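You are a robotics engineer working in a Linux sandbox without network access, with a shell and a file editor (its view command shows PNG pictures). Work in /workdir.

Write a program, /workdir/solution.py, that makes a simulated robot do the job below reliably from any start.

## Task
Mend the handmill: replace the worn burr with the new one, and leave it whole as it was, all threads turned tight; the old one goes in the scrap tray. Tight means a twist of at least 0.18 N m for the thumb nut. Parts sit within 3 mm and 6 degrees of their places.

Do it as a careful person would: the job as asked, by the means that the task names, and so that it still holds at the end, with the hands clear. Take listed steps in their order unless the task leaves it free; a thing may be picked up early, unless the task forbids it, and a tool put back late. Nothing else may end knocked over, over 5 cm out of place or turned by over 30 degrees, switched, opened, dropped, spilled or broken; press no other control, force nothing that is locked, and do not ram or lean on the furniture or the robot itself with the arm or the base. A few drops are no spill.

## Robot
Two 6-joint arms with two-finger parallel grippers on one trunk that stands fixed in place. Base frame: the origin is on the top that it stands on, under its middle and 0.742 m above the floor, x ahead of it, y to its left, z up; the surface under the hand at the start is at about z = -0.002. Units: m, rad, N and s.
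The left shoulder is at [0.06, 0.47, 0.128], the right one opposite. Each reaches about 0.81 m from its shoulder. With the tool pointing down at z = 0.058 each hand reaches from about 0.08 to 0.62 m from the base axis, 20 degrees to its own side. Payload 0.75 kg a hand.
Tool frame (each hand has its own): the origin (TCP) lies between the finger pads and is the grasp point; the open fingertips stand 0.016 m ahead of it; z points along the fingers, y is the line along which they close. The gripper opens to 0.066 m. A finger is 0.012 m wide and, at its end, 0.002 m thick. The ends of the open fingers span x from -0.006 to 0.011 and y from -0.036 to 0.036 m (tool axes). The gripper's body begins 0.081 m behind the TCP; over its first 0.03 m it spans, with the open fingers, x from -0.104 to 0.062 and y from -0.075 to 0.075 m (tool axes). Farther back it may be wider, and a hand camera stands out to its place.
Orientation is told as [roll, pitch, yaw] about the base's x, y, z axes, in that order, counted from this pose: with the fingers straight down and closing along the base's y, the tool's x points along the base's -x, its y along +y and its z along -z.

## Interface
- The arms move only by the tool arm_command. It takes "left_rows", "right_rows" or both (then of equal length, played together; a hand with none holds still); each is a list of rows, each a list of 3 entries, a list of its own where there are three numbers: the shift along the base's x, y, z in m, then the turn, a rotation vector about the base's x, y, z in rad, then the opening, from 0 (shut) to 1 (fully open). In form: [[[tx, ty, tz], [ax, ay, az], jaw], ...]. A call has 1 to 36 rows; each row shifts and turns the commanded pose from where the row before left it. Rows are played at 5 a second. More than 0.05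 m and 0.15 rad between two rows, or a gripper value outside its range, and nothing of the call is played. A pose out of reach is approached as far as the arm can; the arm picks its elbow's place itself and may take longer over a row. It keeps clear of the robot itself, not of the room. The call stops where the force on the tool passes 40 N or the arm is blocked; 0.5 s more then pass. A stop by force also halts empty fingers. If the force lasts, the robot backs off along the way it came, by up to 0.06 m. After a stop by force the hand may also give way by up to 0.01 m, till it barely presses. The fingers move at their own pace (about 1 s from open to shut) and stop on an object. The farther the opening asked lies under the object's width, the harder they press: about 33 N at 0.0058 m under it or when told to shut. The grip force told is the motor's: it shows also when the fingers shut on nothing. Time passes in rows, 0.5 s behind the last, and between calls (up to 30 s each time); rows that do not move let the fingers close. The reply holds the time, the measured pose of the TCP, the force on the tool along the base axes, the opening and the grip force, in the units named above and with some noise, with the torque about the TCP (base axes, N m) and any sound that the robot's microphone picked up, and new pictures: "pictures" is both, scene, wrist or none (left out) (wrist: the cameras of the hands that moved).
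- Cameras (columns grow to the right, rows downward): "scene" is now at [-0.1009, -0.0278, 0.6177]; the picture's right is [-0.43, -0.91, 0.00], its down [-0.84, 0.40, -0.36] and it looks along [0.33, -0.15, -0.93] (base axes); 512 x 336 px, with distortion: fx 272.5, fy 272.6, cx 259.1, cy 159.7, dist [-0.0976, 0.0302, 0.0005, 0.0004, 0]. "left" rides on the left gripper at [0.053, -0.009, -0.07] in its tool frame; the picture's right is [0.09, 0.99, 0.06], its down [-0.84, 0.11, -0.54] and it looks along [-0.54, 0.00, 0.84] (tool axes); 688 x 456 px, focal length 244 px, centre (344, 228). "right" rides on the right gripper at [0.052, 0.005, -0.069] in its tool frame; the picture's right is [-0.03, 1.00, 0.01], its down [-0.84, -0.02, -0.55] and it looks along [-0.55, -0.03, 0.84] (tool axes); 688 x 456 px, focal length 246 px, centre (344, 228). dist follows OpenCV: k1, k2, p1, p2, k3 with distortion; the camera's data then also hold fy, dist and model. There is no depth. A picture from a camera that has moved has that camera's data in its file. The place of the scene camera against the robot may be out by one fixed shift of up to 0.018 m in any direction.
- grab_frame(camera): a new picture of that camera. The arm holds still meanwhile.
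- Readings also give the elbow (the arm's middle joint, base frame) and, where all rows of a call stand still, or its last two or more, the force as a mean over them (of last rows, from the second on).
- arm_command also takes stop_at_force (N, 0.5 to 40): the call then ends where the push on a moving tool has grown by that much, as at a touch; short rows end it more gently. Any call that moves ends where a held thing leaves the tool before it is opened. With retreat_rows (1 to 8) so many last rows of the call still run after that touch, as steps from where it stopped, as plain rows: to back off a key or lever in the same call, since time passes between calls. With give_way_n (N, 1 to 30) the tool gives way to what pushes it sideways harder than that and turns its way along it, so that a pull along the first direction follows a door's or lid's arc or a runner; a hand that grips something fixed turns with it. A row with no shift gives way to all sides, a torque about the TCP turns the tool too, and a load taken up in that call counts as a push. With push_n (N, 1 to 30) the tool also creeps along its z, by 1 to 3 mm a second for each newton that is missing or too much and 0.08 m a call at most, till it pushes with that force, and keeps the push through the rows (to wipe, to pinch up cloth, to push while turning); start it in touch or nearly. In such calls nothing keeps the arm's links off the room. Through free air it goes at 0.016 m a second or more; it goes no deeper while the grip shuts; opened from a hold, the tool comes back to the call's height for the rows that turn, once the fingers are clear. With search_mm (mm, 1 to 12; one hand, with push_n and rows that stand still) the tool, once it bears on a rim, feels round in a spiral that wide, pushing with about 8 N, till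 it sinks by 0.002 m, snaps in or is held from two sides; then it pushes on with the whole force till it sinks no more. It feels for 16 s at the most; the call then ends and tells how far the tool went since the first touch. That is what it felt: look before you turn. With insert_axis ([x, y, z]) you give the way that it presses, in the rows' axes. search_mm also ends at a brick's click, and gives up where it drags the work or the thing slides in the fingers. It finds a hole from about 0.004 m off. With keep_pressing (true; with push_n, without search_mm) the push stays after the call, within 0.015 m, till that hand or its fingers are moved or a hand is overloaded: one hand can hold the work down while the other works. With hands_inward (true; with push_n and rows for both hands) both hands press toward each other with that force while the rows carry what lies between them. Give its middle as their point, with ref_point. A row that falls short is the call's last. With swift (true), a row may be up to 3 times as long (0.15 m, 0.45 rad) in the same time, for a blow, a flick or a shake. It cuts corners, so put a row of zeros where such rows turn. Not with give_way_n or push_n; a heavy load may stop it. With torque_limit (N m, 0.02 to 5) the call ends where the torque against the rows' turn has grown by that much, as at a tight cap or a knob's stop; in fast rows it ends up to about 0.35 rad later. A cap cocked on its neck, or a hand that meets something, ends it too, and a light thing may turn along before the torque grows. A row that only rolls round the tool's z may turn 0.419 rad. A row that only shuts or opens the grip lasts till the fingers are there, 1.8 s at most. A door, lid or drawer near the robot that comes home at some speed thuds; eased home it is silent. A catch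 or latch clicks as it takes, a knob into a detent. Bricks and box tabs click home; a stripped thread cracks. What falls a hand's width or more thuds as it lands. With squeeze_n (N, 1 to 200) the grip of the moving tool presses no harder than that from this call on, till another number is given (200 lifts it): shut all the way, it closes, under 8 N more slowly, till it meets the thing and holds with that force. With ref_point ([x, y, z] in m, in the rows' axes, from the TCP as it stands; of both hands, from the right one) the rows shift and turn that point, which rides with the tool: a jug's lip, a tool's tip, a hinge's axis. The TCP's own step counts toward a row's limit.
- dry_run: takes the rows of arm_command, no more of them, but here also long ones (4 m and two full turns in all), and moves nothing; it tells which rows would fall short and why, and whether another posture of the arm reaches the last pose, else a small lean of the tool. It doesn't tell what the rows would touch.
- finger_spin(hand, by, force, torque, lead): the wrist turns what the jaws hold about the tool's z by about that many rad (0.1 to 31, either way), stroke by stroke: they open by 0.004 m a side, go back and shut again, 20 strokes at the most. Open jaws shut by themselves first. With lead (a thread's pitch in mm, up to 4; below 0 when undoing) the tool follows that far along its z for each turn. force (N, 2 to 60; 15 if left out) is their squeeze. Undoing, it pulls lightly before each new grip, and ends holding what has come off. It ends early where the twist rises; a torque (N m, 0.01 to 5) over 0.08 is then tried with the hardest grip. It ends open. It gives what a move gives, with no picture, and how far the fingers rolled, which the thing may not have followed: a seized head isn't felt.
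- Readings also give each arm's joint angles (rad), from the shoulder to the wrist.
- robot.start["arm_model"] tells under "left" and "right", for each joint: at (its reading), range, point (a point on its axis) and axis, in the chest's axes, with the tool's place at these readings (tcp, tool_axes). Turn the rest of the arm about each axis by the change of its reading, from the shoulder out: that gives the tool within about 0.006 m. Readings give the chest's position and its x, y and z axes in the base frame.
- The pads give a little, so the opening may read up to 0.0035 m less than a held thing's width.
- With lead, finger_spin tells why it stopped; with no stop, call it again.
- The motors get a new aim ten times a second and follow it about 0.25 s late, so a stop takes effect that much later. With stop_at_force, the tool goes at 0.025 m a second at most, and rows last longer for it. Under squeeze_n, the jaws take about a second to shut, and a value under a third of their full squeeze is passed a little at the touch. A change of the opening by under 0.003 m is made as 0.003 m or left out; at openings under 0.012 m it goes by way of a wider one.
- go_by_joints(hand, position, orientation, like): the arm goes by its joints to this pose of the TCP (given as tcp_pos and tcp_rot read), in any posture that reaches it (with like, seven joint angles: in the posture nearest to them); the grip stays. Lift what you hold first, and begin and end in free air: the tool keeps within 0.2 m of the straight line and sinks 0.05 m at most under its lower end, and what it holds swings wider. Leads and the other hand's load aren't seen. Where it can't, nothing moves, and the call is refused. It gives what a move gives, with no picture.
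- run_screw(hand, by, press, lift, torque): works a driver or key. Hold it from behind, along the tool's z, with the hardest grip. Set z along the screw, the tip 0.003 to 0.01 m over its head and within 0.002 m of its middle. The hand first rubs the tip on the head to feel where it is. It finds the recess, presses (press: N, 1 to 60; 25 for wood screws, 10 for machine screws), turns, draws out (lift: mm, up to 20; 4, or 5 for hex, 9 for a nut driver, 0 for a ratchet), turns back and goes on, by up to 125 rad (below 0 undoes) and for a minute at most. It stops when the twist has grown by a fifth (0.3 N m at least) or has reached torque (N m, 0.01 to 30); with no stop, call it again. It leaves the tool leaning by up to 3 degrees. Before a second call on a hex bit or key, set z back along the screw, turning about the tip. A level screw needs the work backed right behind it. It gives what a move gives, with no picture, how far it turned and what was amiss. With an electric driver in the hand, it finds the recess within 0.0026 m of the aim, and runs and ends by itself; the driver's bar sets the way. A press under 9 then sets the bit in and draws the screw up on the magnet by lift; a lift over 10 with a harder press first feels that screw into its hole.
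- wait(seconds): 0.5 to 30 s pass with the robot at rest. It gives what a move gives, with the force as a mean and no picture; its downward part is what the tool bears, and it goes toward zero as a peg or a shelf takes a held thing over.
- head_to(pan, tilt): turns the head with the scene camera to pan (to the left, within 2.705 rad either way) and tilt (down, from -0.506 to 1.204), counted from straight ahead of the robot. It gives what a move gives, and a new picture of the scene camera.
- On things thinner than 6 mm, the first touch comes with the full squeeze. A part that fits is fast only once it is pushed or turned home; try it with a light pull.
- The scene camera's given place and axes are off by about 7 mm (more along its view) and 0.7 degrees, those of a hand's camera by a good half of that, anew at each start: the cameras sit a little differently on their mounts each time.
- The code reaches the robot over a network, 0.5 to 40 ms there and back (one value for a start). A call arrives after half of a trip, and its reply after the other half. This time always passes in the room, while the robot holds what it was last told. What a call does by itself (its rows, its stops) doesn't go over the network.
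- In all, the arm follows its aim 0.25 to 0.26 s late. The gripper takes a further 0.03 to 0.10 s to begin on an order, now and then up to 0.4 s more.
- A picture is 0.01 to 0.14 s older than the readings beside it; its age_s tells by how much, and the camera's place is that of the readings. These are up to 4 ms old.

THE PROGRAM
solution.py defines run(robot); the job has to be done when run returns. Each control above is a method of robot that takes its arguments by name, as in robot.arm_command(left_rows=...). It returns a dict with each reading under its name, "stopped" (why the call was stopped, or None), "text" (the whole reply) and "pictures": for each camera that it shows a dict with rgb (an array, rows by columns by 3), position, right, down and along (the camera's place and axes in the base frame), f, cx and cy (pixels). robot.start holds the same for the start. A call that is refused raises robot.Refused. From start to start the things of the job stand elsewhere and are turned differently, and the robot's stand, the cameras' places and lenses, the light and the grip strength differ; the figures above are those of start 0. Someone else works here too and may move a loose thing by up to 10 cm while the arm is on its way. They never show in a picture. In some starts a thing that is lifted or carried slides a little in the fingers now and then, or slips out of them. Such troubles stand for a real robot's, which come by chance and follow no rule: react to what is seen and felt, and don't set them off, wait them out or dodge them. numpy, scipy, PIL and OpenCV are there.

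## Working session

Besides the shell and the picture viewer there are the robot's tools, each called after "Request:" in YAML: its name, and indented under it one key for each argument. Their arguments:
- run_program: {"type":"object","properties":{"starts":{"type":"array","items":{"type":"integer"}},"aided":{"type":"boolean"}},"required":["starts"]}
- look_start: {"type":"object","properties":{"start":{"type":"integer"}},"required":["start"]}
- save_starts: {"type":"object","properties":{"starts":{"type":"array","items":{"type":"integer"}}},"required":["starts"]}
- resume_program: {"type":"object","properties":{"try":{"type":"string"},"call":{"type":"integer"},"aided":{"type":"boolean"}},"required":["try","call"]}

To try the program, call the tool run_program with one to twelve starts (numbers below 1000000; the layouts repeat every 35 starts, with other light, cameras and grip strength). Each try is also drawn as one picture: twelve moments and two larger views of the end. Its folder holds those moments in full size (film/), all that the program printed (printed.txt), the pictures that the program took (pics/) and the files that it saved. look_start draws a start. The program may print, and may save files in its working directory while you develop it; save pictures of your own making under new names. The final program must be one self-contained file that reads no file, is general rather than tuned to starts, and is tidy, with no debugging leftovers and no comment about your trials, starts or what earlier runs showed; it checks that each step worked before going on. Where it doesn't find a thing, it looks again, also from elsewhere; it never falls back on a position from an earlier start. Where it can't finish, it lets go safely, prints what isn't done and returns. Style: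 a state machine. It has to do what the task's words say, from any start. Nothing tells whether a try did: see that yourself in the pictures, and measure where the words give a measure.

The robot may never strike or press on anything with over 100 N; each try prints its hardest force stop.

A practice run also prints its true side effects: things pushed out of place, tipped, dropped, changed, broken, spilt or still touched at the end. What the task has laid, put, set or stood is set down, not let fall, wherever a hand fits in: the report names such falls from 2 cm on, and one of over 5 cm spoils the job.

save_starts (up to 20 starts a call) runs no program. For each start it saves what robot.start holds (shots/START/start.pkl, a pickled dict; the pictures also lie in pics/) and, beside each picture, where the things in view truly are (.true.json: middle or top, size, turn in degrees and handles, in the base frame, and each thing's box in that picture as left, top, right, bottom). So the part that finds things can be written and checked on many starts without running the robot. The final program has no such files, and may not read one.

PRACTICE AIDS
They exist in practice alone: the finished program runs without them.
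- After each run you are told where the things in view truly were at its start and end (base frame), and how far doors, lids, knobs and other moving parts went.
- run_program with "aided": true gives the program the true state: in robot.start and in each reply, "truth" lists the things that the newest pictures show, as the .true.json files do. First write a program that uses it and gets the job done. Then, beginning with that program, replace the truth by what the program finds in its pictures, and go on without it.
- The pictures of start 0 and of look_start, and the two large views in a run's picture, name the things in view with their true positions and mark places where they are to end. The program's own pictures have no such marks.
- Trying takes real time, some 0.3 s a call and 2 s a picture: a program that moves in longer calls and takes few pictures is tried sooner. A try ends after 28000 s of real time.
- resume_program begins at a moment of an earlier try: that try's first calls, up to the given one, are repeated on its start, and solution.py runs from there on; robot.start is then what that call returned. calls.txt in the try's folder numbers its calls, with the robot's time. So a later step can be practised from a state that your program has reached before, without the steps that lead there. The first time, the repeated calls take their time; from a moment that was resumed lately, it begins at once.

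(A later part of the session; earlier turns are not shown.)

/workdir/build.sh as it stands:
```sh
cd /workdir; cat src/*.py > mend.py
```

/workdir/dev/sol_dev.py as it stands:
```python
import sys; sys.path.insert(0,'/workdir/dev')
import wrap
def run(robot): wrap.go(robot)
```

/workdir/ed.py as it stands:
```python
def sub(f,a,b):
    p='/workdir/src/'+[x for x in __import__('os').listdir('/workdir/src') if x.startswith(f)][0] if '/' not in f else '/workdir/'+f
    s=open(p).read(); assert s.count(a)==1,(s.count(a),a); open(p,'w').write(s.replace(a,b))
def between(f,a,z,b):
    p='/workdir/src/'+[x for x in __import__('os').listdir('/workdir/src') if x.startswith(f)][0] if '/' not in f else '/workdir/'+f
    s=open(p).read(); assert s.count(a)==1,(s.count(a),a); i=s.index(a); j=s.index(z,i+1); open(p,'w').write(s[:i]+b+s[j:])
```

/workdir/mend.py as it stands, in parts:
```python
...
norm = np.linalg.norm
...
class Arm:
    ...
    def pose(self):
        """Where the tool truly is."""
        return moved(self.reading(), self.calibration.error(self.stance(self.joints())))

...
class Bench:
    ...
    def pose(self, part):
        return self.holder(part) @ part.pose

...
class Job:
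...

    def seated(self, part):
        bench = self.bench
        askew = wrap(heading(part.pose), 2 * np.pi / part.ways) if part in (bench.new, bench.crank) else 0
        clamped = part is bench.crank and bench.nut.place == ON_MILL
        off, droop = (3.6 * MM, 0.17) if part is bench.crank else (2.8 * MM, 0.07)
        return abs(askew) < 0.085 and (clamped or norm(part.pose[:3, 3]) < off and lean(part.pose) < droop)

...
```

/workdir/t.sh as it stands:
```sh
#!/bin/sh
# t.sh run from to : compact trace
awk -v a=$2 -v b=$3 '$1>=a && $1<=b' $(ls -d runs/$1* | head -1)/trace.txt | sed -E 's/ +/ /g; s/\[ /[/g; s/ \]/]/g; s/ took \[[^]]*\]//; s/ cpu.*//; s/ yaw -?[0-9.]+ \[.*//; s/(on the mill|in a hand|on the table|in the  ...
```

View /workdir/runs/091_start840/film.png

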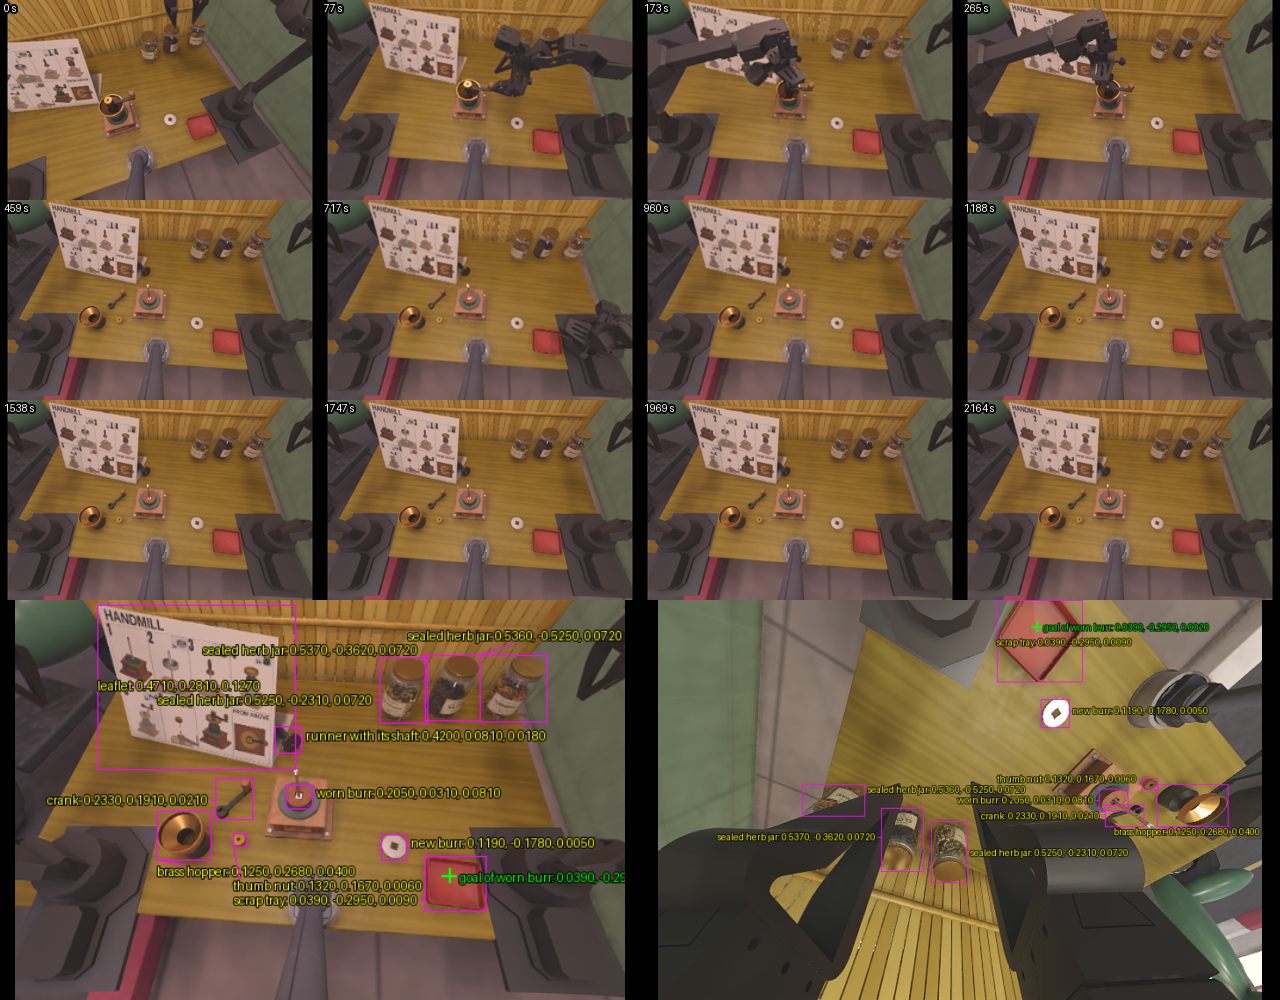

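```bash
cd /workdir; ls runs/091_start840/pics | grep png | sed -n '30,90p' | tr '\n' ' '; cat src/c_view.py | sed -n '/^class TableMap/,$p'
```

```text
174_scene.png 178_left.png 188_left.png 193_left.png 196_left.png 203_left.png 204_scene.png 208_left.png 220_left.png 226_right.png 230_right.png 237_right.png 238_scene.png 247_right.png 249_right.png 251_right.png 253_right.png 255_scene.png 259_left.png 263_left.png 268_left.png 271_scene.png 274_left.png 279_right.png 282_left.png 284_left.png 288_right.png 290_right.png 293_left.png 298_left.png 301_right.png 303_right.png 309_right.png 311_right.png 313_right.png 315_right.png 317_scene.png 320_left.png 324_left.png 328_right.png 330_scene.png 333_left.png 335_left.png 339_right.png 343_left.png 345_left.png 348_right.png 350_right.png 354_left.png 358_left.png 361_right.png 363_right.png 369_right.png 371_right.png 373_right.png 375_right.png 377_scene.png 380_left.png 384_left.png 387_right.png 390_scene.png class TableMap:
    """The top of the table as a view shows it, cell by cell."""

    CELL = 0.004

    def __init__(self, view, level):
        x, y = np.meshgrid(np.arange(-0.08, 0.56, self.CELL), span(0.52, self.CELL), indexing="ij")
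        self.points = np.dstack([x, y, 0 * x + level])
        self.seen = view.shows(self.points.reshape(-1, 3)).reshape(x.shape)
        red, green, blue = np.moveaxis(np.log(cv2.medianBlur(view.colours(self.points), 3) + 8), -1, 0)
        self.redness = red - green
        self.tint = np.dstack([red - green, 0.5 * (blue - green), 0.15 * (red + green)])
        self.middle = self.seen & (abs(x - 0.17) < 0.17) & (abs(y) < 0.33)
        self.own_tint = np.median(self.tint[self.middle], axis=0)

    def ring(self, inner, outer):
        radius = np.hypot(*np.meshgrid(*[span(outer, self.CELL)] * 2))
        return np.uint8((radius >= inner) & (radius <= outer))

    def near(self, pose, radius):
        return norm(self.points[..., :2] - pose[:2, 3], axis=2) < radius

    def without_specks(self, cells, radius):
        return cv2.morphologyEx(np.uint8(cells), cv2.MORPH_OPEN, self.ring(0, radius)) > 0

    def depth(self, cells):
        """How far each of the cells lies from their border."""
        return self.CELL * cv2.distanceTransform(np.uint8(cells), cv2.DIST_L2, 5)

    @cached_property
    def bare(self):
        """The cells of the large stretches that have the table's own, even colour."""
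        alike = norm(self.tint - self.own_tint, axis=2) < 0.2
        even = norm(cv2.morphologyEx(self.tint, cv2.MORPH_GRADIENT, np.ones((3, 3))), axis=2) < 0.075
        plain = self.without_specks(self.seen & alike & even, 0.006)
        count, labels = cv2.connectedComponents(np.uint8(plain))
        sizes = np.bincount(labels[self.middle & plain], minlength=count)
        return sizes[labels] > 0.1 * sizes.max()

    def mean(self, values, mask):
        """The mean of the seen values under a mask round each cell, and the share that is seen."""
        total, share = (cv2.filter2D(np.float32(cells), -1, mask / mask.sum(), borderType=cv2.BORDER_CONSTANT)
                        for cells in (values * self.seen, self.seen))
        return total / (share + 1e-3), share

    def changes(self, before):
        """Middles of the patches that look other than in an earlier map, the plainest first."""
        was = (before.tint - before.own_tint) * (self.depth(before.seen) > 0.008)[..., None]
        now = self.tint - self.own_tint
        changed = (np.minimum(norm(now - was, axis=2), 2 * norm(now, axis=2)) > 0.12) & (self.depth(self.seen) > 0.008)
        while True:
            share = np.multiply(*self.mean(changed, self.ring(0, 0.02)))
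            if share.max() < 0.1:
                return
            patch = self.near(shift(*self.points.reshape(-1, 3)[share.argmax()]), 0.07)
            yield self.points[patch & changed].mean(0)[:2]
            changed &= ~patch

    def tray(self):
        """The pose of the tray, told by three sides of its red rim at least, or None."""
        x, y = np.meshgrid(*[span(0.1, self.CELL)] * 2, indexing="ij")
        fits = []
        for yaw in span(np.pi / 2, 0.08):
            u, v = x * np.cos(yaw) + y * np.sin(yaw), y * np.cos(yaw) - x * np.sin(yaw)
            beyond = np.array([u - 0.057, v - 0.048, -u - 0.057, -v - 0.048])
            contrasts = []
            for side in range(4):
                (rim, share), (around, _) = (
                    self.mean(self.redness, (beyond.argmax(0) == side) & (abs(beyond[side] - out) < 0.005))
                    for out in (-0.004, 0.011))
                contrasts.append((rim - np.maximum(around, self.own_tint[0])) * (share > 0.25))
            contrasts = np.sort(contrasts, axis=0)
            score = (contrasts[1] > 0.12) * contrasts.sum(0) * (self.points[..., 0] > -0.03)
            fits.append(Fit(shift(*self.points.reshape(-1, 3)[score.argmax()]) @ turn(z=yaw), score.max(), None))
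        best = ranked(fits)[0]
        return best.pose if best.quality > 0.6 else None
```

```bash
cd /workdir && python3 - <<'E'
import cv2,numpy as np
d='runs/091_start840/pics/'
names=['255_scene','259_left','263_left','268_left','274_left','279_right']
ims=[]
for n in names:
    im=cv2.imread(d+n+'.png')
    if 'scene' in n: im=im[50:200,130:356]
    im=cv2.resize(im,(688,456),interpolation=cv2.INTER_CUBIC); cv2.putText(im,n,(5,20),0,.7,(0,255,255),2); ims.append(im)
cv2.imwrite('/tmp/m840.png',np.vstack([np.hstack(ims[i:i+2]) for i in (0,2,4)]))
E
sed -n '/^class View/,/^class TableMap/p' src/c_view.py
```

```text
class View:
    """A picture, the place of its camera, and the (body, pose) pairs that block its sight."""

    DIRECTIONS = 16

    def __init__(self, picture, pose, blockers=()):
        self.picture, self.pose, self.blockers = picture, pose, list(blockers)
        self.rgb = np.asarray(picture["rgb"], np.float32)
        self.size = np.array(self.rgb.shape[1::-1])

    @cached_property
    def slopes(self):
        """Products of the colour gradients, in units of what stands out from the grain."""
        smooth = cv2.GaussianBlur(self.rgb, (0, 0), 0.9)
        gx, gy = cv2.Sobel(smooth, -1, 1, 0) / 8, cv2.Sobel(smooth, -1, 0, 1) / 8
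        light = (cv2.GaussianBlur(smooth.mean(2), (0, 0), 4) + 30) / 130
        slopes = np.dstack([(gx * gx).sum(2), (gx * gy).sum(2), (gy * gy).sum(2)])
        slopes /= light[..., None] ** 2
        grain = np.percentile(slopes[..., 0] + slopes[..., 2], 35)
        return slopes / np.float32(1.5 + 3 * grain)

    @staticmethod
    def across(slopes, nx, ny):
        """How strong an edge is whose normal is (nx, ny)."""
        xx, xy, yy = np.moveaxis(slopes, -1, 0)
        return np.sqrt(np.maximum(5 * (xx * nx * nx + 2 * xy * nx * ny + yy * ny * ny) - 4 * (xx + yy), 0))

    @cached_property
    def edge_maps(self):
        maps = []
        for angle in np.arange(self.DIRECTIONS, dtype=np.float32) * np.pi / self.DIRECTIONS:
            strength = self.across(self.slopes, -np.sin(angle), np.cos(angle)) ** 2
            maps.append(np.pad(cv2.GaussianBlur(strength / (strength + 3), (0, 0), 1.0), 1))
        return np.array(maps)

    def project(self, points):
        local = apply(inverse(self.pose), points)
        depth = np.maximum(local[..., 2], 1e-3)
        x, y = np.clip(local[..., 0] / depth, -9, 9), np.clip(local[..., 1] / depth, -9, 9)
        lens = self.picture
        if lens.get("dist") is not None:
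            k1, k2, p1, p2, k3 = lens["dist"]
            rr = x * x + y * y
            gain = 1 + rr * (k1 + rr * (k2 + rr * k3))
            gain = np.where(rr < 3, gain, 1)
            x, y = (x * gain + 2 * p1 * x * y + p2 * (rr + 2 * x * x),
                    y * gain + 2 * p2 * x * y + p1 * (rr + 2 * y * y))
        return np.stack([x * lens["f"] + lens["cx"] - 0.5,
                         y * (lens.get("fy") or lens["f"]) + lens["cy"] - 0.5], -1)

    def shows(self, points):
        pixels = self.project(points)
        seen = np.all((pixels > 3) & (pixels < self.size - 4), axis=1)
        for body, pose in self.blockers:
            back = inverse(pose)
            seen &= ~body.hides(apply(back, points), apply(back, self.pose[:3, 3]))
        return seen

    def colours(self, points):
        u, v = np.moveaxis(np.clip(np.rint(self.project(points)), 0, self.size - 1).astype(int), -1, 0)
        return self.rgb[v, u]

    def outline(self, body, pose):
        eye = apply(inverse(pose), self.pose[:3, 3])
        points, tangents = body.edges(eye)
        seen = np.flatnonzero(~body.hides(points, eye) & self.shows(apply(pose, points)))
        cells = self.project(apply(pose, points[seen])) // 2.5 @ [1, 1000]
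        seen = seen[np.sort(np.unique(cells, return_index=True)[1])]
        return points[seen], tangents[seen]

    def scores(self, body, pose, poses, most=160):
        """How well the picture bears out the body at each of many poses near one pose."""
        points, tangents = self.outline(body, pose)
        if len(points) < 15:
            return np.zeros(len(poses))
        some = np.linspace(0, len(points) - 1, min(most, len(points))).astype(int)
        ends = np.array([points[some], points[some] + MM * tangents[some]])[:, None]
        scores = []
        for batch in np.array_split(poses, len(poses) // 1000 + 1):
            pixels, ahead = self.project(ends @ batch[:, :3, :3].transpose(0, 2, 1) + batch[:, None, :3, 3])
            dx, dy = np.moveaxis(ahead - pixels, -1, 0)
            direction = np.rint(np.arctan2(dy, dx) * self.DIRECTIONS / np.pi).astype(int) % self.DIRECTIONS
            u, v = np.moveaxis(np.clip(pixels + 1.5, 0, self.size + 1).astype(int), -1, 0)
            scores.append(self.edge_maps[direction, v, u].sum(1) / (len(some) + 10))
        return np.concatenate(scores)

    def match(self, pixels, normals, radius):
        """Distance along each normal to the likeliest edge, and the trust in that edge."""
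        steps = span(radius + 1, 0.5)
        places = (pixels[:, None] + steps[:, None] * normals[:, None]).astype(np.float32)
        strength = self.across(cv2.remap(self.slopes, places, None, cv2.INTER_CUBIC),
                               normals[:, :1], normals[:, 1:])
        before, at, after = strength[:, :-2], strength[:, 1:-1], strength[:, 2:]
        trust = ((at >= before) & (at > after) & (at > 1)) * at / (at + 3)
        best = np.arange(len(at)), np.argmax(trust * np.exp(-(steps[1:-1] / radius) ** 2), axis=1)
        bend = np.minimum(before[best] - 2 * at[best] + after[best], -1e-6)
        return steps[1:-1][best[1]] + np.clip((before[best] - after[best]) / bend, -1, 1) / 4, trust[best]

    def refine(self, body, pose, expected, pivot, spread, radii=(5, 4, 3, 2, 2, 1.5)):
        """Pulls the body's outline onto the picture's edges. It is taken to lie near the expected
        pose: within spread, three turns and three shifts along the pivot's axes."""
        prior = 0.5 / np.square(spread)
        for radius in radii:
            points, tangents = self.outline(body, pose)
            if len(points) < 15:
                return NO_FIT
            places = apply(pose, points)
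            pixels = self.project(places)
            normals = (self.project(apply(pose, points + 1e-5 * tangents)) - pixels) @ [[0, 1], [-1, 0]]
            normals /= norm(normals, axis=1, keepdims=True) + 1e-12
            distance, trust = self.match(pixels, normals, radius)
            motions = [np.cross(axis, places - pivot[:3, 3]) for axis in pivot[:3, :3].T] + list(pivot[:3, :3].T)
            slope = np.array([((self.project(places + 1e-5 * motion) - pixels) * normals).sum(1) / 1e-5
                              for motion in motions])
            astray = offset(inverse(pivot) @ pose @ inverse(expected) @ pivot, np.eye(4))
            left = distance
            for _ in range(5):
                weighted = slope * trust / (1 + (left / (0.5 * radius)) ** 2) ** 2
                weight = weighted @ slope.T
                step = np.linalg.solve(weight + np.diag(prior), weighted @ distance - prior * astray)
                left = distance - step @ slope
            pose = pivot @ moved(np.eye(4), step) @ inverse(pivot) @ pose
        borne_out = np.minimum(2 * trust, 1) * (abs(left) < 1)
        return Fit(pose, borne_out.sum() / (len(points) + 10), weight)

    def fit(self, body, expected, pivot, spread, poses, tries=3):
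        """Refines the expected pose and the likeliest of many others, and returns the best."""
        scores = self.scores(body, expected, poses)
        return ranked(self.refine(body, pose, expected, pivot, spread)
                      for pose in [expected, *poses[np.argsort(-scores)[:tries * tries:tries]]])[0]

    def best(self, body, pose, *choices, rest=np.eye(4)):
        poses = variations(pose @ rest, pose, *choices)
        scores = self.scores(body, pose @ rest, poses)
        return Fit(poses[scores.argmax()] @ inverse(rest), scores.max(), None)

    def search(self, body, middle, half, ways, rest=np.eye(4), cell=0.06):
        """Fits, best first, of a body that rests in a given way anywhere in a level field round a middle."""
        if lean(rest):
            core, yaws, slack = body, np.arange(36) * np.pi / 18, 0.1
        else:
            round_pieces = [(piece, at) for piece, at in body.pieces if isinstance(piece, Turned) and not at[0]]
            core, yaws, slack = Body(round_pieces, body.unit), [0], 0.015
        step = max(1.2 * norm(middle - self.pose[:3, 3]) / self.picture["f"], (2 if lean(rest) else 1.3) * MM)
        around, near = span(cell / 2 + step, step), span(step, step)
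        places = [self.best(core, shift(*middle + [x, y, 0]) @ turn(z=yaw), 0, 0, 0, around, around, 0, rest=rest)
                  for x, y, yaw in product(span(half[0], cell), span(half[1], cell), yaws)]
        fits = []
        for place in ranked(places)[:8]:
            pose = ranked(self.best(body, place.pose @ turn(z=yaw), 0, 0, span(0.4, 0.05), near, near, near, rest=rest)
                          for yaw in np.arange(0, 6.28 / ways / len(yaws), np.pi / 4))[0].pose
            fits.append(self.refine(body, pose @ rest, pose @ rest, pose, [slack, slack, 0.1, 0.01, 0.01, 3 * step]))
        return ranked(fits)


class TableMap:
```

View /tmp/m840.png

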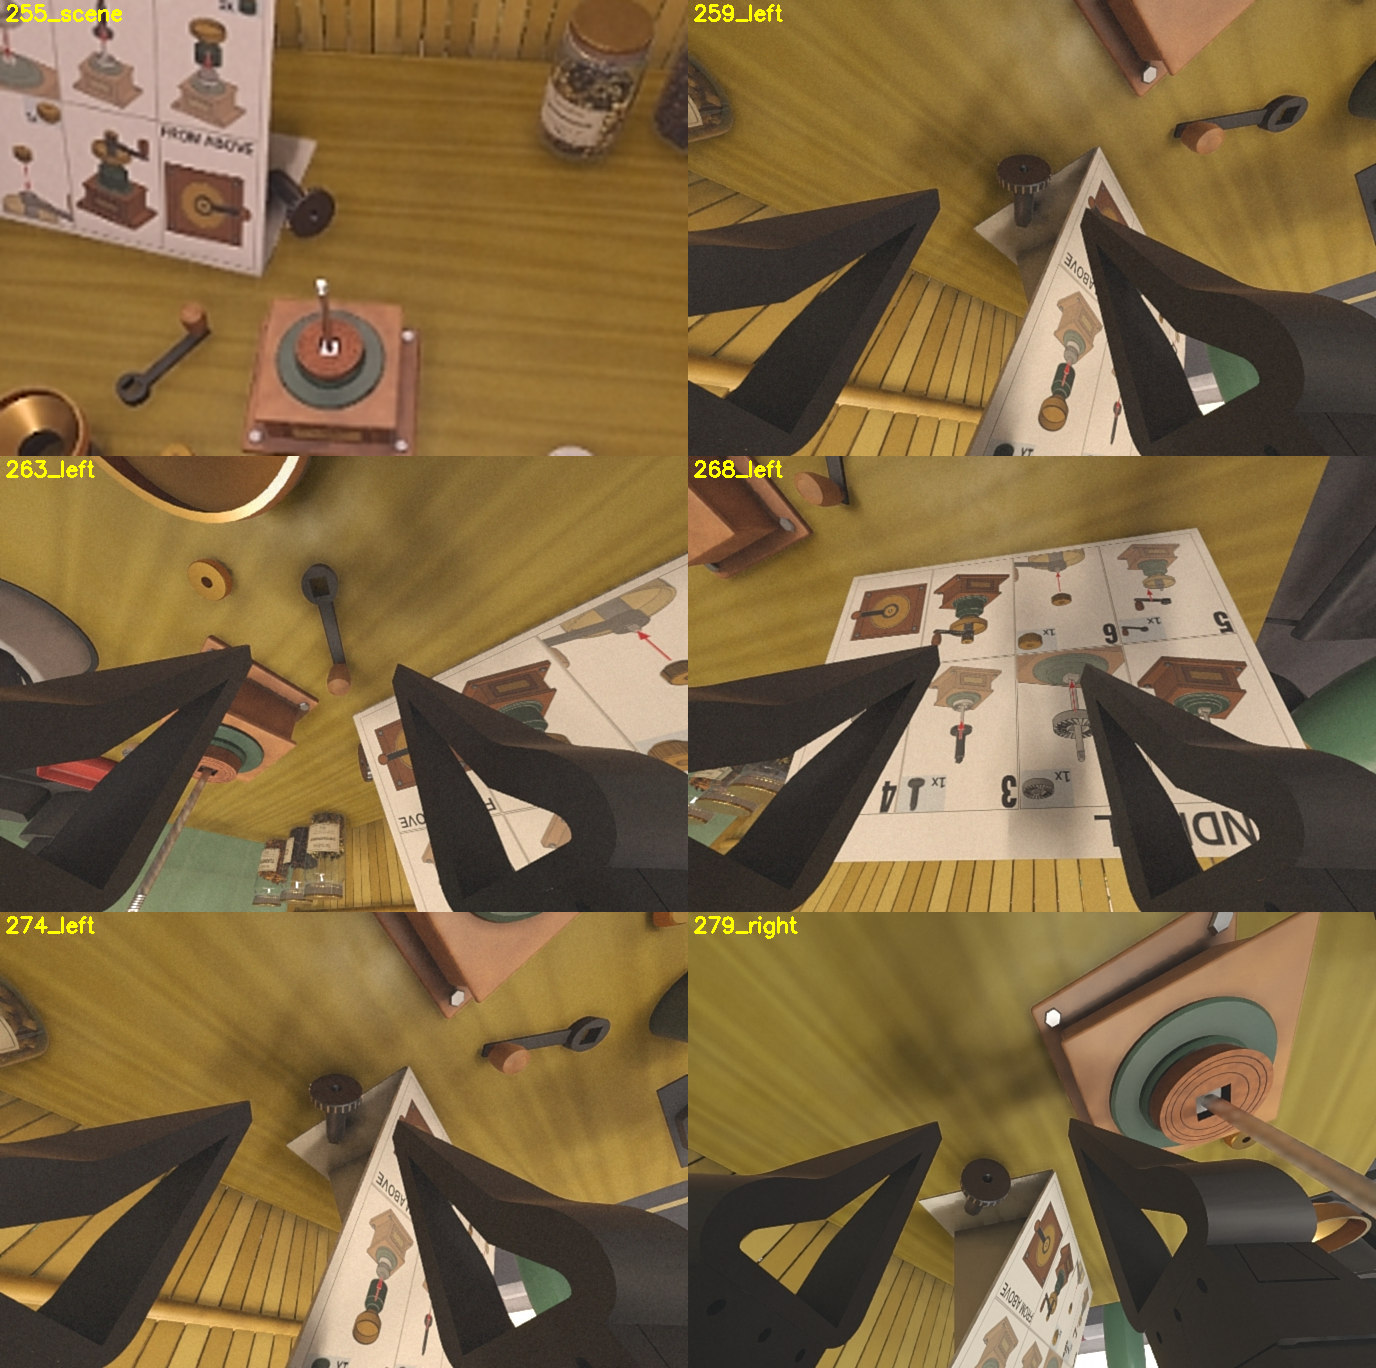

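```bash
cd /workdir && cp dev/sol_dev.py solution.py
```

```text
(no output)
```

Request:
run_program:
  starts: [841,837,787]
  aided: true

```text
start 841: the program ran to its end; ended at 1081 s after 617 calls; force stops 0; side effects: none; picture: runs/092_start841/film.png
truly, at the start (base frame, m): new burr middle [0.355, -0.324, 0.004], turned -52.0 degrees; runner with its shaft middle [0.149, 0.002, 0.125], turned -83.0 degrees; brass hopper middle [0.149, 0.002, 0.106], turned -83.0 degrees; crank middle [0.154, -0.036, 0.176], turned -83.0 degrees; thumb nut middle [0.149, 0.002, 0.174], turned -83.0 degrees; scrap tray top [0.248, -0.15, 0.001], turned 95.0 degrees; leaflet middle [0.347, 0.38, 0.124], turned -72.0 degrees; sealed herb jar middle [0.511, -0.354, 0.07], turned -41.0 degrees; scrap tray middle [0.248, -0.15, 0.008], turned 95.0 degrees; sealed herb jar middle [0.544, -0.17, 0.07], turned -96.0 degrees; sealed herb jar middle [0.561, -0.497, 0.07], turned -56.0 degrees
truly, at the end (base frame, m): runner with its shaft middle [0.149, 0.003, 0.125], turned -82.0 degrees; brass hopper middle [0.149, 0.001, 0.106], turned -84.0 degrees; crank middle [0.154, -0.035, 0.176], turned -83.0 degrees; thumb nut middle [0.149, 0.002, 0.174], turned -129.0 degrees; worn burr middle [0.252, -0.15, 0.007], turned -60.0 degrees; scrap tray top [0.248, -0.15, 0.001], turned 95.0 degrees; leaflet middle [0.347, 0.38, 0.124], turned -72.0 degrees; sealed herb jar middle [0.511, -0.354, 0.07], turned -41.0 degrees; scrap tray middle [0.248, -0.15, 0.008], turned 95.0 degrees
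Trouble: the runner is not on its seat.
The thumb nut took a twist of 0.32 N m.
The handmill is mended.

start 837: the program ran to its end; ended at 978 s after 558 calls; force stops 0; side effects: none; picture: runs/092_start837/film.png
truly, at the start (base frame, m): new burr middle [0.225, -0.12, 0.005], turned 163.0 degrees; runner with its shaft middle [0.145, 0.074, 0.137], turned -92.0 degrees; brass hopper middle [0.145, 0.074, 0.116], turned -92.0 degrees; crank middle [0.143, 0.03, 0.189], turned -92.0 degrees; thumb nut middle [0.145, 0.074, 0.192], turned 177.0 degrees; scrap tray top [0.015, -0.265, 0.003], turned -80.0 degrees; sealed herb jar middle [0.45, -0.196, 0.074], turned -61.0 degrees; leaflet middle [0.408, 0.374, 0.142], turned -91.0 degrees; sealed herb jar middle [0.483, -0.312, 0.074], turned -70.0 degrees; scrap tray middle [0.015, -0.265, 0.009], turned -80.0 degrees
truly, at the end (base frame, m): runner with its shaft middle [0.144, 0.074, 0.137], turned -90.0 degrees; brass hopper middle [0.145, 0.072, 0.116], turned -94.0 degrees; crank middle [0.144, 0.033, 0.192], turned -91.0 degrees; thumb nut middle [0.145, 0.074, 0.19], turned -104.0 degrees; worn burr middle [0.017, -0.27, 0.009], turned 180.0 degrees; scrap tray top [0.015, -0.265, 0.003], turned -80.0 degrees; leaflet middle [0.408, 0.374, 0.142], turned -91.0 degrees; sealed herb jar middle [0.483, -0.312, 0.074], turned -70.0 degrees; sealed herb jar middle [0.45, -0.196, 0.074], turned -61.0 degrees; sealed herb jar middle [0.511, -0.453, 0.074], turned -14.0 degrees; scrap tray middle [0.015, -0.265, 0.009], turned -80.0 degrees
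Trouble: the crank does not sit on the shaft.
The thumb nut took a twist of 0.38 N m.
The handmill is mended.

start 787: the program ran to its end; ended at 966 s after 540 calls; force stops 0; side effects: none; picture: runs/092_start787/film.png
truly, at the start (base frame, m): new burr middle [0.168, -0.195, 0.005], turned 35.0 degrees; runner with its shaft middle [0.152, 0.074, 0.127], turned -92.0 degrees; brass hopper middle [0.152, 0.074, 0.108], turned -92.0 degrees; crank middle [0.151, 0.034, 0.177], turned -92.0 degrees; thumb nut middle [0.152, 0.074, 0.177], turned 144.0 degrees; scrap tray top [0.041, -0.258, 0.002], turned -92.0 degrees; sealed herb jar middle [0.471, -0.184, 0.07], turned -122.0 degrees; leaflet middle [0.458, 0.268, 0.134], turned -91.0 degrees; sealed herb jar middle [0.472, -0.305, 0.07], turned -102.0 degrees; scrap tray middle [0.041, -0.258, 0.009], turned -92.0 degrees
truly, at the end (base frame, m): runner with its shaft middle [0.152, 0.075, 0.127], turned -91.0 degrees; brass hopper middle [0.152, 0.073, 0.108], turned -92.0 degrees; crank middle [0.15, 0.036, 0.178], turned -93.0 degrees; thumb nut middle [0.152, 0.074, 0.177], turned 8.0 degrees; worn burr middle [0.043, -0.256, 0.009], turned 165.0 degrees; scrap tray top [0.041, -0.258, 0.002], turned -92.0 degrees; leaflet middle [0.458, 0.268, 0.134], turned -91.0 degrees; sealed herb jar middle [0.472, -0.305, 0.07], turned -102.0 degrees; scrap tray middle [0.041, -0.258, 0.009], turned -92.0 degrees; sealed herb jar middle [0.524, -0.464, 0.07], turned -97.0 degrees; sealed herb jar middle [0.471, -0.184, 0.07], turned -122.0 degrees
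The thumb nut took a twist of 0.32 N m.
The handmill is mended.
```

```bash
cd /workdir && cp mend.py solution.py; a=$(grep -m1 "MOUNT runner" runs/092_start841/trace.txt | cut -d' ' -f1); b=$(grep "APPROACH hopper" runs/092_start841/trace.txt | tail -1 | cut -d' ' -f1); ./t.sh 092_start841 $((a-3)) $b | cut -c1-135; echo ======; a=$(grep -m1 "MOUNT crank" runs/092_start837/trace.txt | cut -d' ' -f1); b=$(grep "APPROACH thumb" runs/092_start837/trace.txt | tail -1 | cut -d' ' -f1); ./t.sh 092_start837 $((a-1)) $b | cut -c1-135
```

```text
328 shut 0.0207 33.0
328 LIFT runner clock 629.2
329 push [2.9 2.7 3.3 -0.7 -1.4 -1.9] F [0. -0.2 -5.7] h 39.4
330 settle 1 [0.2 1.3 3.3 -0.3 -1.6 -2.]
331 runner q0.72 d [-1.2 -5.2 -150.9 0. 0. 0.4] [28.1 -0.1 49.6] r[-152.6 10.4 71.2] ERR [-0.9 -0.6 0.9] yaw -1 tilt 1/0
331 slide runner [70.4 8.7 133. 0.4 -0.8 -1.3]
331 MOUNT runner clock 632.2
337 settle 2 [0.7 -3.1 -2. 1.2 -0.3 -0.8]
338 mill r q0.67 raw [-0.7 1.6 -3.9 0.7 0.5 0.9] unit 0.972
338 runner q0.68 d [2.1 2.5 -6.1 -0.2 0.1 -0.] [27.9 -0.2 49.7] r[-152.7 10.1 71.4] ERR [-0.8 0.5 -0.8] yaw -1 tilt 0/0
338 slide runner [74.4 5.7 137.8 0.4 -0.9 -1.2]
339 settle 1 [1.7 -3.3 -2.1 0.3 -0.5 0.7]
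340 push [2.6 -0.5 4.7 -0.4 -0.1 1.6] F [3.2 7.8 0.3] h 172.7
342 settle 2 [1.8 1.6 1.1 -1.1 -0.3 0.]
343 mill r q0.62 raw [6.4 -1.6 -3.9 -0.2 -0.7 -0.] unit 0.972
343 runner q0.63 d [0.5 2.8 7.1 -0.3 0.1 -0.] [27.7 -0.2 49.9] r[-152.9 10.2 71.1] ERR [-1.5 -0.2 -0.7] yaw -1 tilt 0/1
343 slide runner [70.5 2.9 131.8 0.2 -0.8 -1.1]
350 settle 7 [-3.7 -1.3 0.9 -0.8 -0.1 -2.]
351 push [4.8 2.4 -2.4 -1.3 -0.1 3.6] F [-0.2 2. 2.5] h 88.7
351 RELEASE runner clock 668.3
352 push [-1.1 -0.7 -2.5 -0.2 -0. 0.1] F [0.9 3.8 -3.2] h 88.8
354 CHECK runner clock 673.2
355 mill r q0.73 raw [2. -2.9 -9.6 -0.1 -0.1 -0.] unit 0.972
355 runner q0.63 d [-3.7 -8.7 15.8 -0.3 0.2 -2.2] [-0.5 -1.9 -2.3] r[0.4 -0. 0.6] ERR [-2.2 0.3 -2.6] yaw 0 tilt 0/0
355 RECOVER runner clock 673.2
357 push [5.3 4.9 -5.1 2.7 -0.1 3.1] F [-3.5 -6.5 -1.3] h 86.5
357 APPROACH runner clock 676.4
361 mill r q0.70 raw [-0.9 1.1 3.7 -0.8 0.4 -0.5] unit 0.972
361 runner q0.68 d [-8.6 6. -8.4 1.5 1. -0.4] [-1.3 -0.3 -2.7] r[-0. -0.5 0.2] ERR [-0.5 1.6 -3.] yaw -0 tilt 0/0
361 TAKE runner clock 683.3
362 settle 1 [-0.3 1.8 -2.8 0.5 -1.2 -1.]
364 mill r q0.71 raw [-1.3 -3.6 2.5 -0.5 -0. -0.] unit 0.972
364 runner q0.63 d [-1. 0.3 1. -0. -0.5 1.8] [-0.9 -0.4 -1.] r[-0. -0.5 0.2] ERR [-0.5 1.2 -1.2] yaw -0 tilt 1/0
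366 settle 2 [0.4 -0.8 3.1 -0. 0.6 -0.]
367 shut 0.0221 33.2
367 LIFT runner clock 691.5
368 push [-26.9 0.5 -6.5 -0.6 -0.6 -9.5] F [0.6 -0.1 -6.4] h 193.2
370 settle 2 [-0.8 -2.7 3.7 -0.2 1.1 -1.6]
371 mill r q0.55 raw [-5.4 1.9 3.9 0.5 0.8 0.4] unit 0.972
371 runner q0.66 d [38.4 -3. 4.7 0.3 1.7 0.1] [26.3 -0.3 51.] r[-179.8 26.9 -0.1] ERR [-1.1 1.2 -0.7] yaw 0 tilt 2/2
371 slide runner [3. -30.1 -2.7 -0. -0.2 -0.7]
371 MOUNT runner clock 698.3
374 settle 2 [-4.3 -0.6 0.7 -0.3 -0. -0.8]
375 mill r q0.53 raw [15.1 -2.7 -2.3 -2.3 -2.8 -2.] unit 0.972
375 runner q0.67 d [-2.4 -1.2 15.4 0. -0. -0.] [26.4 -0.3 51.1] r[179.8 27.1 -1.1] ERR [-0.7 1.5 -1.3] yaw 1 tilt 0/0
375 slide runner [-3.3 -27.6 -16.7 -0.1 -0.1 -0.6]
376 settle 1 [-6.3 -1.2 6.9 -0.1 0.7 -1.2]
377 push [6.7 3. -4.2 -0.3 0.2 0.6] F [2.1 6.6 -0.1] h 171.6
379 settle 2 [9.2 0.2 1.6 -0.3 0.4 1.2]
380 mill r q0.74 raw [-1.7 -8.2 -0.8 -0.5 0.2 -0.1] unit 0.972
380 runner q0.66 d [-13.2 0.4 -3.5 -0. -0.3 -0.1] [26.6 -0.3 51.] r[179.8 27.8 -0.8] ERR [-0.4 0.7 -0.6] yaw 1 tilt 0/0
380 slide runner [-3.2 -14.5 -12.8 -0.3 -0.1 -0.4]
387 settle 7 [3.3 1.1 3.9 -0.5 0.4 -0.6]
388 push [1.6 -2.4 5.6 -0.7 -0.2 3.2] F [0.1 3.6 7.4] h 88.3
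388 RELEASE runner clock 718.0
389 push [0. -0. 0. -0.1 0. 0.] F [0.8 10.5 -1.2] h 88.3
391 CHECK runner clock 723.0
392 mill r q0.74 raw [-1.1 2. 2.2 0.1 0.3 -0.2] unit 0.972
392 runner q0.66 d [-10. -3.5 -33.6 0.4 0.6 -1.1] [-0.6 -0.2 -1.7] r[0.3 -0.5 -1.6] ERR [-0.5 0.9 -1.9] yaw -0 tilt 1/0
392 CHOOSE runner clock 723.0
394 APPROACH hopper clock 730.6
======
389 settle 1 [4.8 4.1 0.9 -1.3 2.4 -0.6]
390 crank q0.75 d [2.6 -1.3 9.1 0.4 -0.1 -0.1] [30.3 -0.3 11.9] r[-179.4 -10.9 179.5] ERR [0.7 -0.5 0.8] yaw -0 tilt 1/0
390 slide crank [-10.3 -10.1 -7.2 -0.7 0. 3.9]
390 MOUNT crank clock 699.6
394 settle 1 [1.3 1.3 -2. 0.3 0.7 0.]
395 crank q0.77 d [1. -1.6 -2. 0.1 0. 0.] [30.4 -0.2 11.9] r[-179.3 -10.9 179.6] ERR [-0.3 1.6 0.3] yaw -0 tilt 0/1
395 slide crank [-11.5 -9. -5. -0.6 0. 4.]
397 settle 2 [-2.4 3. -1.1 -0.4 -0.3 0.3]
398 push [0.3 -2.2 -1.9 0.9 -0.3 2.2] F [0.3 -0.8 1.4] h 173.1
400 settle 2 [0.5 1.8 -1.2 -0.1 0.4 -0.8]
401 crank q0.75 d [4.4 -0.3 -0.8 0.1 0.1 0.3] [30.4 -0.2 11.6] r[-179.3 -11.2 179.6] ERR [-0.5 1.3 0.2] yaw -0 tilt 0/1
401 slide crank [-11.5 -4.6 -4.3 -0.6 0.1 3.7]
407 settle 6 [-2. 0.9 1.8 0.1 -0.2 -0.5]
408 push [-12.1 1.9 -2.1 -0.4 -1.6 6.5] F [-1.9 0. 8.2] h 166.9
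409 ALIGN crank clock 731.5
410 screw False q6 -0.304 twist 0.14 gap 0.0132 [25.8 -0. -11.7] [-1.4 5.1 1.6]
411 screw False q6 -0.256 twist -0.11 gap 0.0132 [25.7 0.1 -11.7] [0.1 3.4 7.2]
412 screw False q6 -0.240 twist -0.11 gap 0.0132 [25.7 0.1 -11.6] [-0.7 1.8 7.9]
412 EASE crank clock 733.9
413 crank q0.76 d [235.8 -7.6 -8.7 0.2 0.5 6.7] [29.6 -0. 4.9] r[-179.2 -24.7 -180.] ERR [-0.4 1.2 0.6] yaw -0 tilt 13/13
413 slide crank [-13.4 231.3 4.6 1.1 0. 3.2]
413 RECOVER crank clock 733.9
413 LIFT crank clock 733.9
414 push [-5.9 0.3 -1.4 -0.2 -1.3 1.2] F [0.9 0.5 -3.8] h 203.9
415 settle 1 [0.1 -1.7 0.5 0.3 -0.4 1.2]
416 crank q0.78 d [-3.4 1. -0.2 -0. -0.3 -0.4] [29.4 -0. 5.3] r[-179.3 -24.5 -180.] ERR [-1. 0.5 0.5] yaw -0 tilt 13/13
416 slide crank [-12.4 227.8 4.8 0.9 0. 3.6]
416 MOUNT crank clock 737.2
420 runner q0.49 d [6.5 -1. 0.7 -0.8 0.6 0.7] [-0.7 -1.2 -0.6] r[0. 0. 0.7] ERR [-0.2 0.7 -1.] yaw 0 tilt 0/0
424 settle 1 [-4. 0.3 2.3 -0.3 0.2 1.2]
425 crank q0.72 d [1.7 0.1 -1.3 0. 0. 0.] [29.4 0. 5.3] r[-179.3 -24.6 -179.9] ERR [-0.7 0.2 0.6] yaw 0 tilt 0/0
425 slide crank [-11.8 229.5 5.9 1. -0. 3.7]
428 settle 3 [-0.5 0.1 0.4 0.1 -0.5 -0.9]
429 push [-0.8 2.8 -7.1 -0.9 0.1 -1.] F [-0.1 1.2 0.5] h 170.1
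431 settle 2 [-0.8 -4.8 -1. 1.3 0. 0.6]
432 crank q0.72 d [0.2 -1.2 0.3 -0. -0. -0.] [29.4 0. 5.4] r[-179.2 -24.6 -179.9] ERR [-1.2 1. 0.4] yaw 0 tilt 0/0
432 slide crank [-13. 229.7 6. 0.9 -0. 3.7]
434 settle 2 [-2.3 -1.5 0.7 0.2 -0.3 -0.5]
435 push [2. 2.5 4.1 -0.3 0.6 1.] F [-0.3 -1.8 1.6] h 162.0
435 ALIGN crank clock 758.2
436 screw False q6 -0.399 twist 0.05 gap 0.0132 [19.6 0.8 -14.9] [-1.5 0.4 0.2]
437 screw False q6 -0.333 twist -0.04 gap 0.0132 [20.2 0.6 -15.2] [0.6 -2.9 5.4]
438 screw False q6 -0.308 twist -0.02 gap 0.0132 [20. 0.8 -15.1] [0.4 -1.6 4.9]
438 EASE crank clock 760.6
439 crank q0.73 d [7.5 -0.9 0. 0. 0. 0.2] [29.3 0. 5.2] r[-179.2 -25.1 -179.9] ERR [-0.6 0.7 0.1] yaw -1 tilt 1/1
439 slide crank [-13.9 237.2 6.1 1. 0. 3.7]
444 crank q0.76 d [-0.1 -0.5 -0.6 0.1 0. 0.1] [29.4 0.1 5.1] r[-179.2 -25. -179.9] ERR [-0.4 0.2 -0.] yaw -1 tilt 6/7
444 slide crank [-14.2 237.2 6.8 1. 0. 3.6]
444 RELEASE crank clock 764.7
445 push [2. -0. -0.1 -0. 0.5 -0.] F [0.2 3.3 -3.4] h 163.1
447 CHECK crank clock 769.1
448 crank q0.81 d [-5.3 3.3 -1.3 0.4 0. 0.4] [-1.2 -0.7 1.8] r[-0.1 6.2 2.] ERR [-0.1 0.9 0.5] yaw -1 tilt 6/6
448 CHOOSE crank clock 769.1
448 APPROACH thumb nut clock 769.1
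```

```bash
cd /workdir && python3 - <<'E'
import sys; sys.path.insert(0,'/workdir')
from ed import *
sub('f','''    def seated(self, part):
        bench = self.bench
''','''    def seated(self, part):
        """Whether a part on the mill is neither beside nor over its seat, nor askew."""
        bench, (x, y, z) = self.bench, part.pose[:3, 3]
''')
sub('f','''norm(part.pose[:3, 3]) < off and lean''','''norm([x, y, max(z, 0)]) < off and lean''')
E
sh build.sh; awk 'length>120' mend.py; cp mend.py solution.py; cp mend.py /tmp/mend_093.py; python3 -c "import solution"; python3 -m pyflakes solution.py 2>&1 | head; grep -n -i "open(\|truth\|pickle\|start [0-9]\|run [0-9]\|todo\|debug" solution.py | grep -v "arm.open\|def open"; sed -n 1,45p solution.py
```

```text
python3.13: No module named pyflakes
"""Mends the handmill: takes it apart, swaps the worn burr for the new one and rebuilds it.

Things are found by fitting their outlines to the pictures. The mill is screwed down, so it
also serves as the reference against which the arms' readings are corrected.
"""
from collections import namedtuple
from contextlib import suppress
from dataclasses import dataclass, field, replace
from functools import cached_property
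from itertools import islice, product

import cv2
import numpy as np
from scipy.spatial.transform import Rotation

MM = 0.001
DOWN = np.diag([-1.0, 1.0, -1.0])
norm = np.linalg.norm


# ---------------------------------------------------------------------------- poses

def frame(axes=np.eye(3), origin=(0, 0, 0)):
    pose = np.eye(4)
    pose[:3, :3], pose[:3, 3] = axes, origin
    return pose


def shift(x=0.0, y=0.0, z=0.0):
    return frame(origin=(x, y, z))


def turn(x=0.0, y=0.0, z=0.0):
    return frame(cv2.Rodrigues(np.array([x, y, z], float))[0])


def inverse(pose):
    return frame(pose[:3, :3].T, -pose[:3, :3].T @ pose[:3, 3])


def apply(pose, points):
    return np.asarray(points) @ pose[:3, :3].T + pose[:3, 3]


def squared_up(columns):
```

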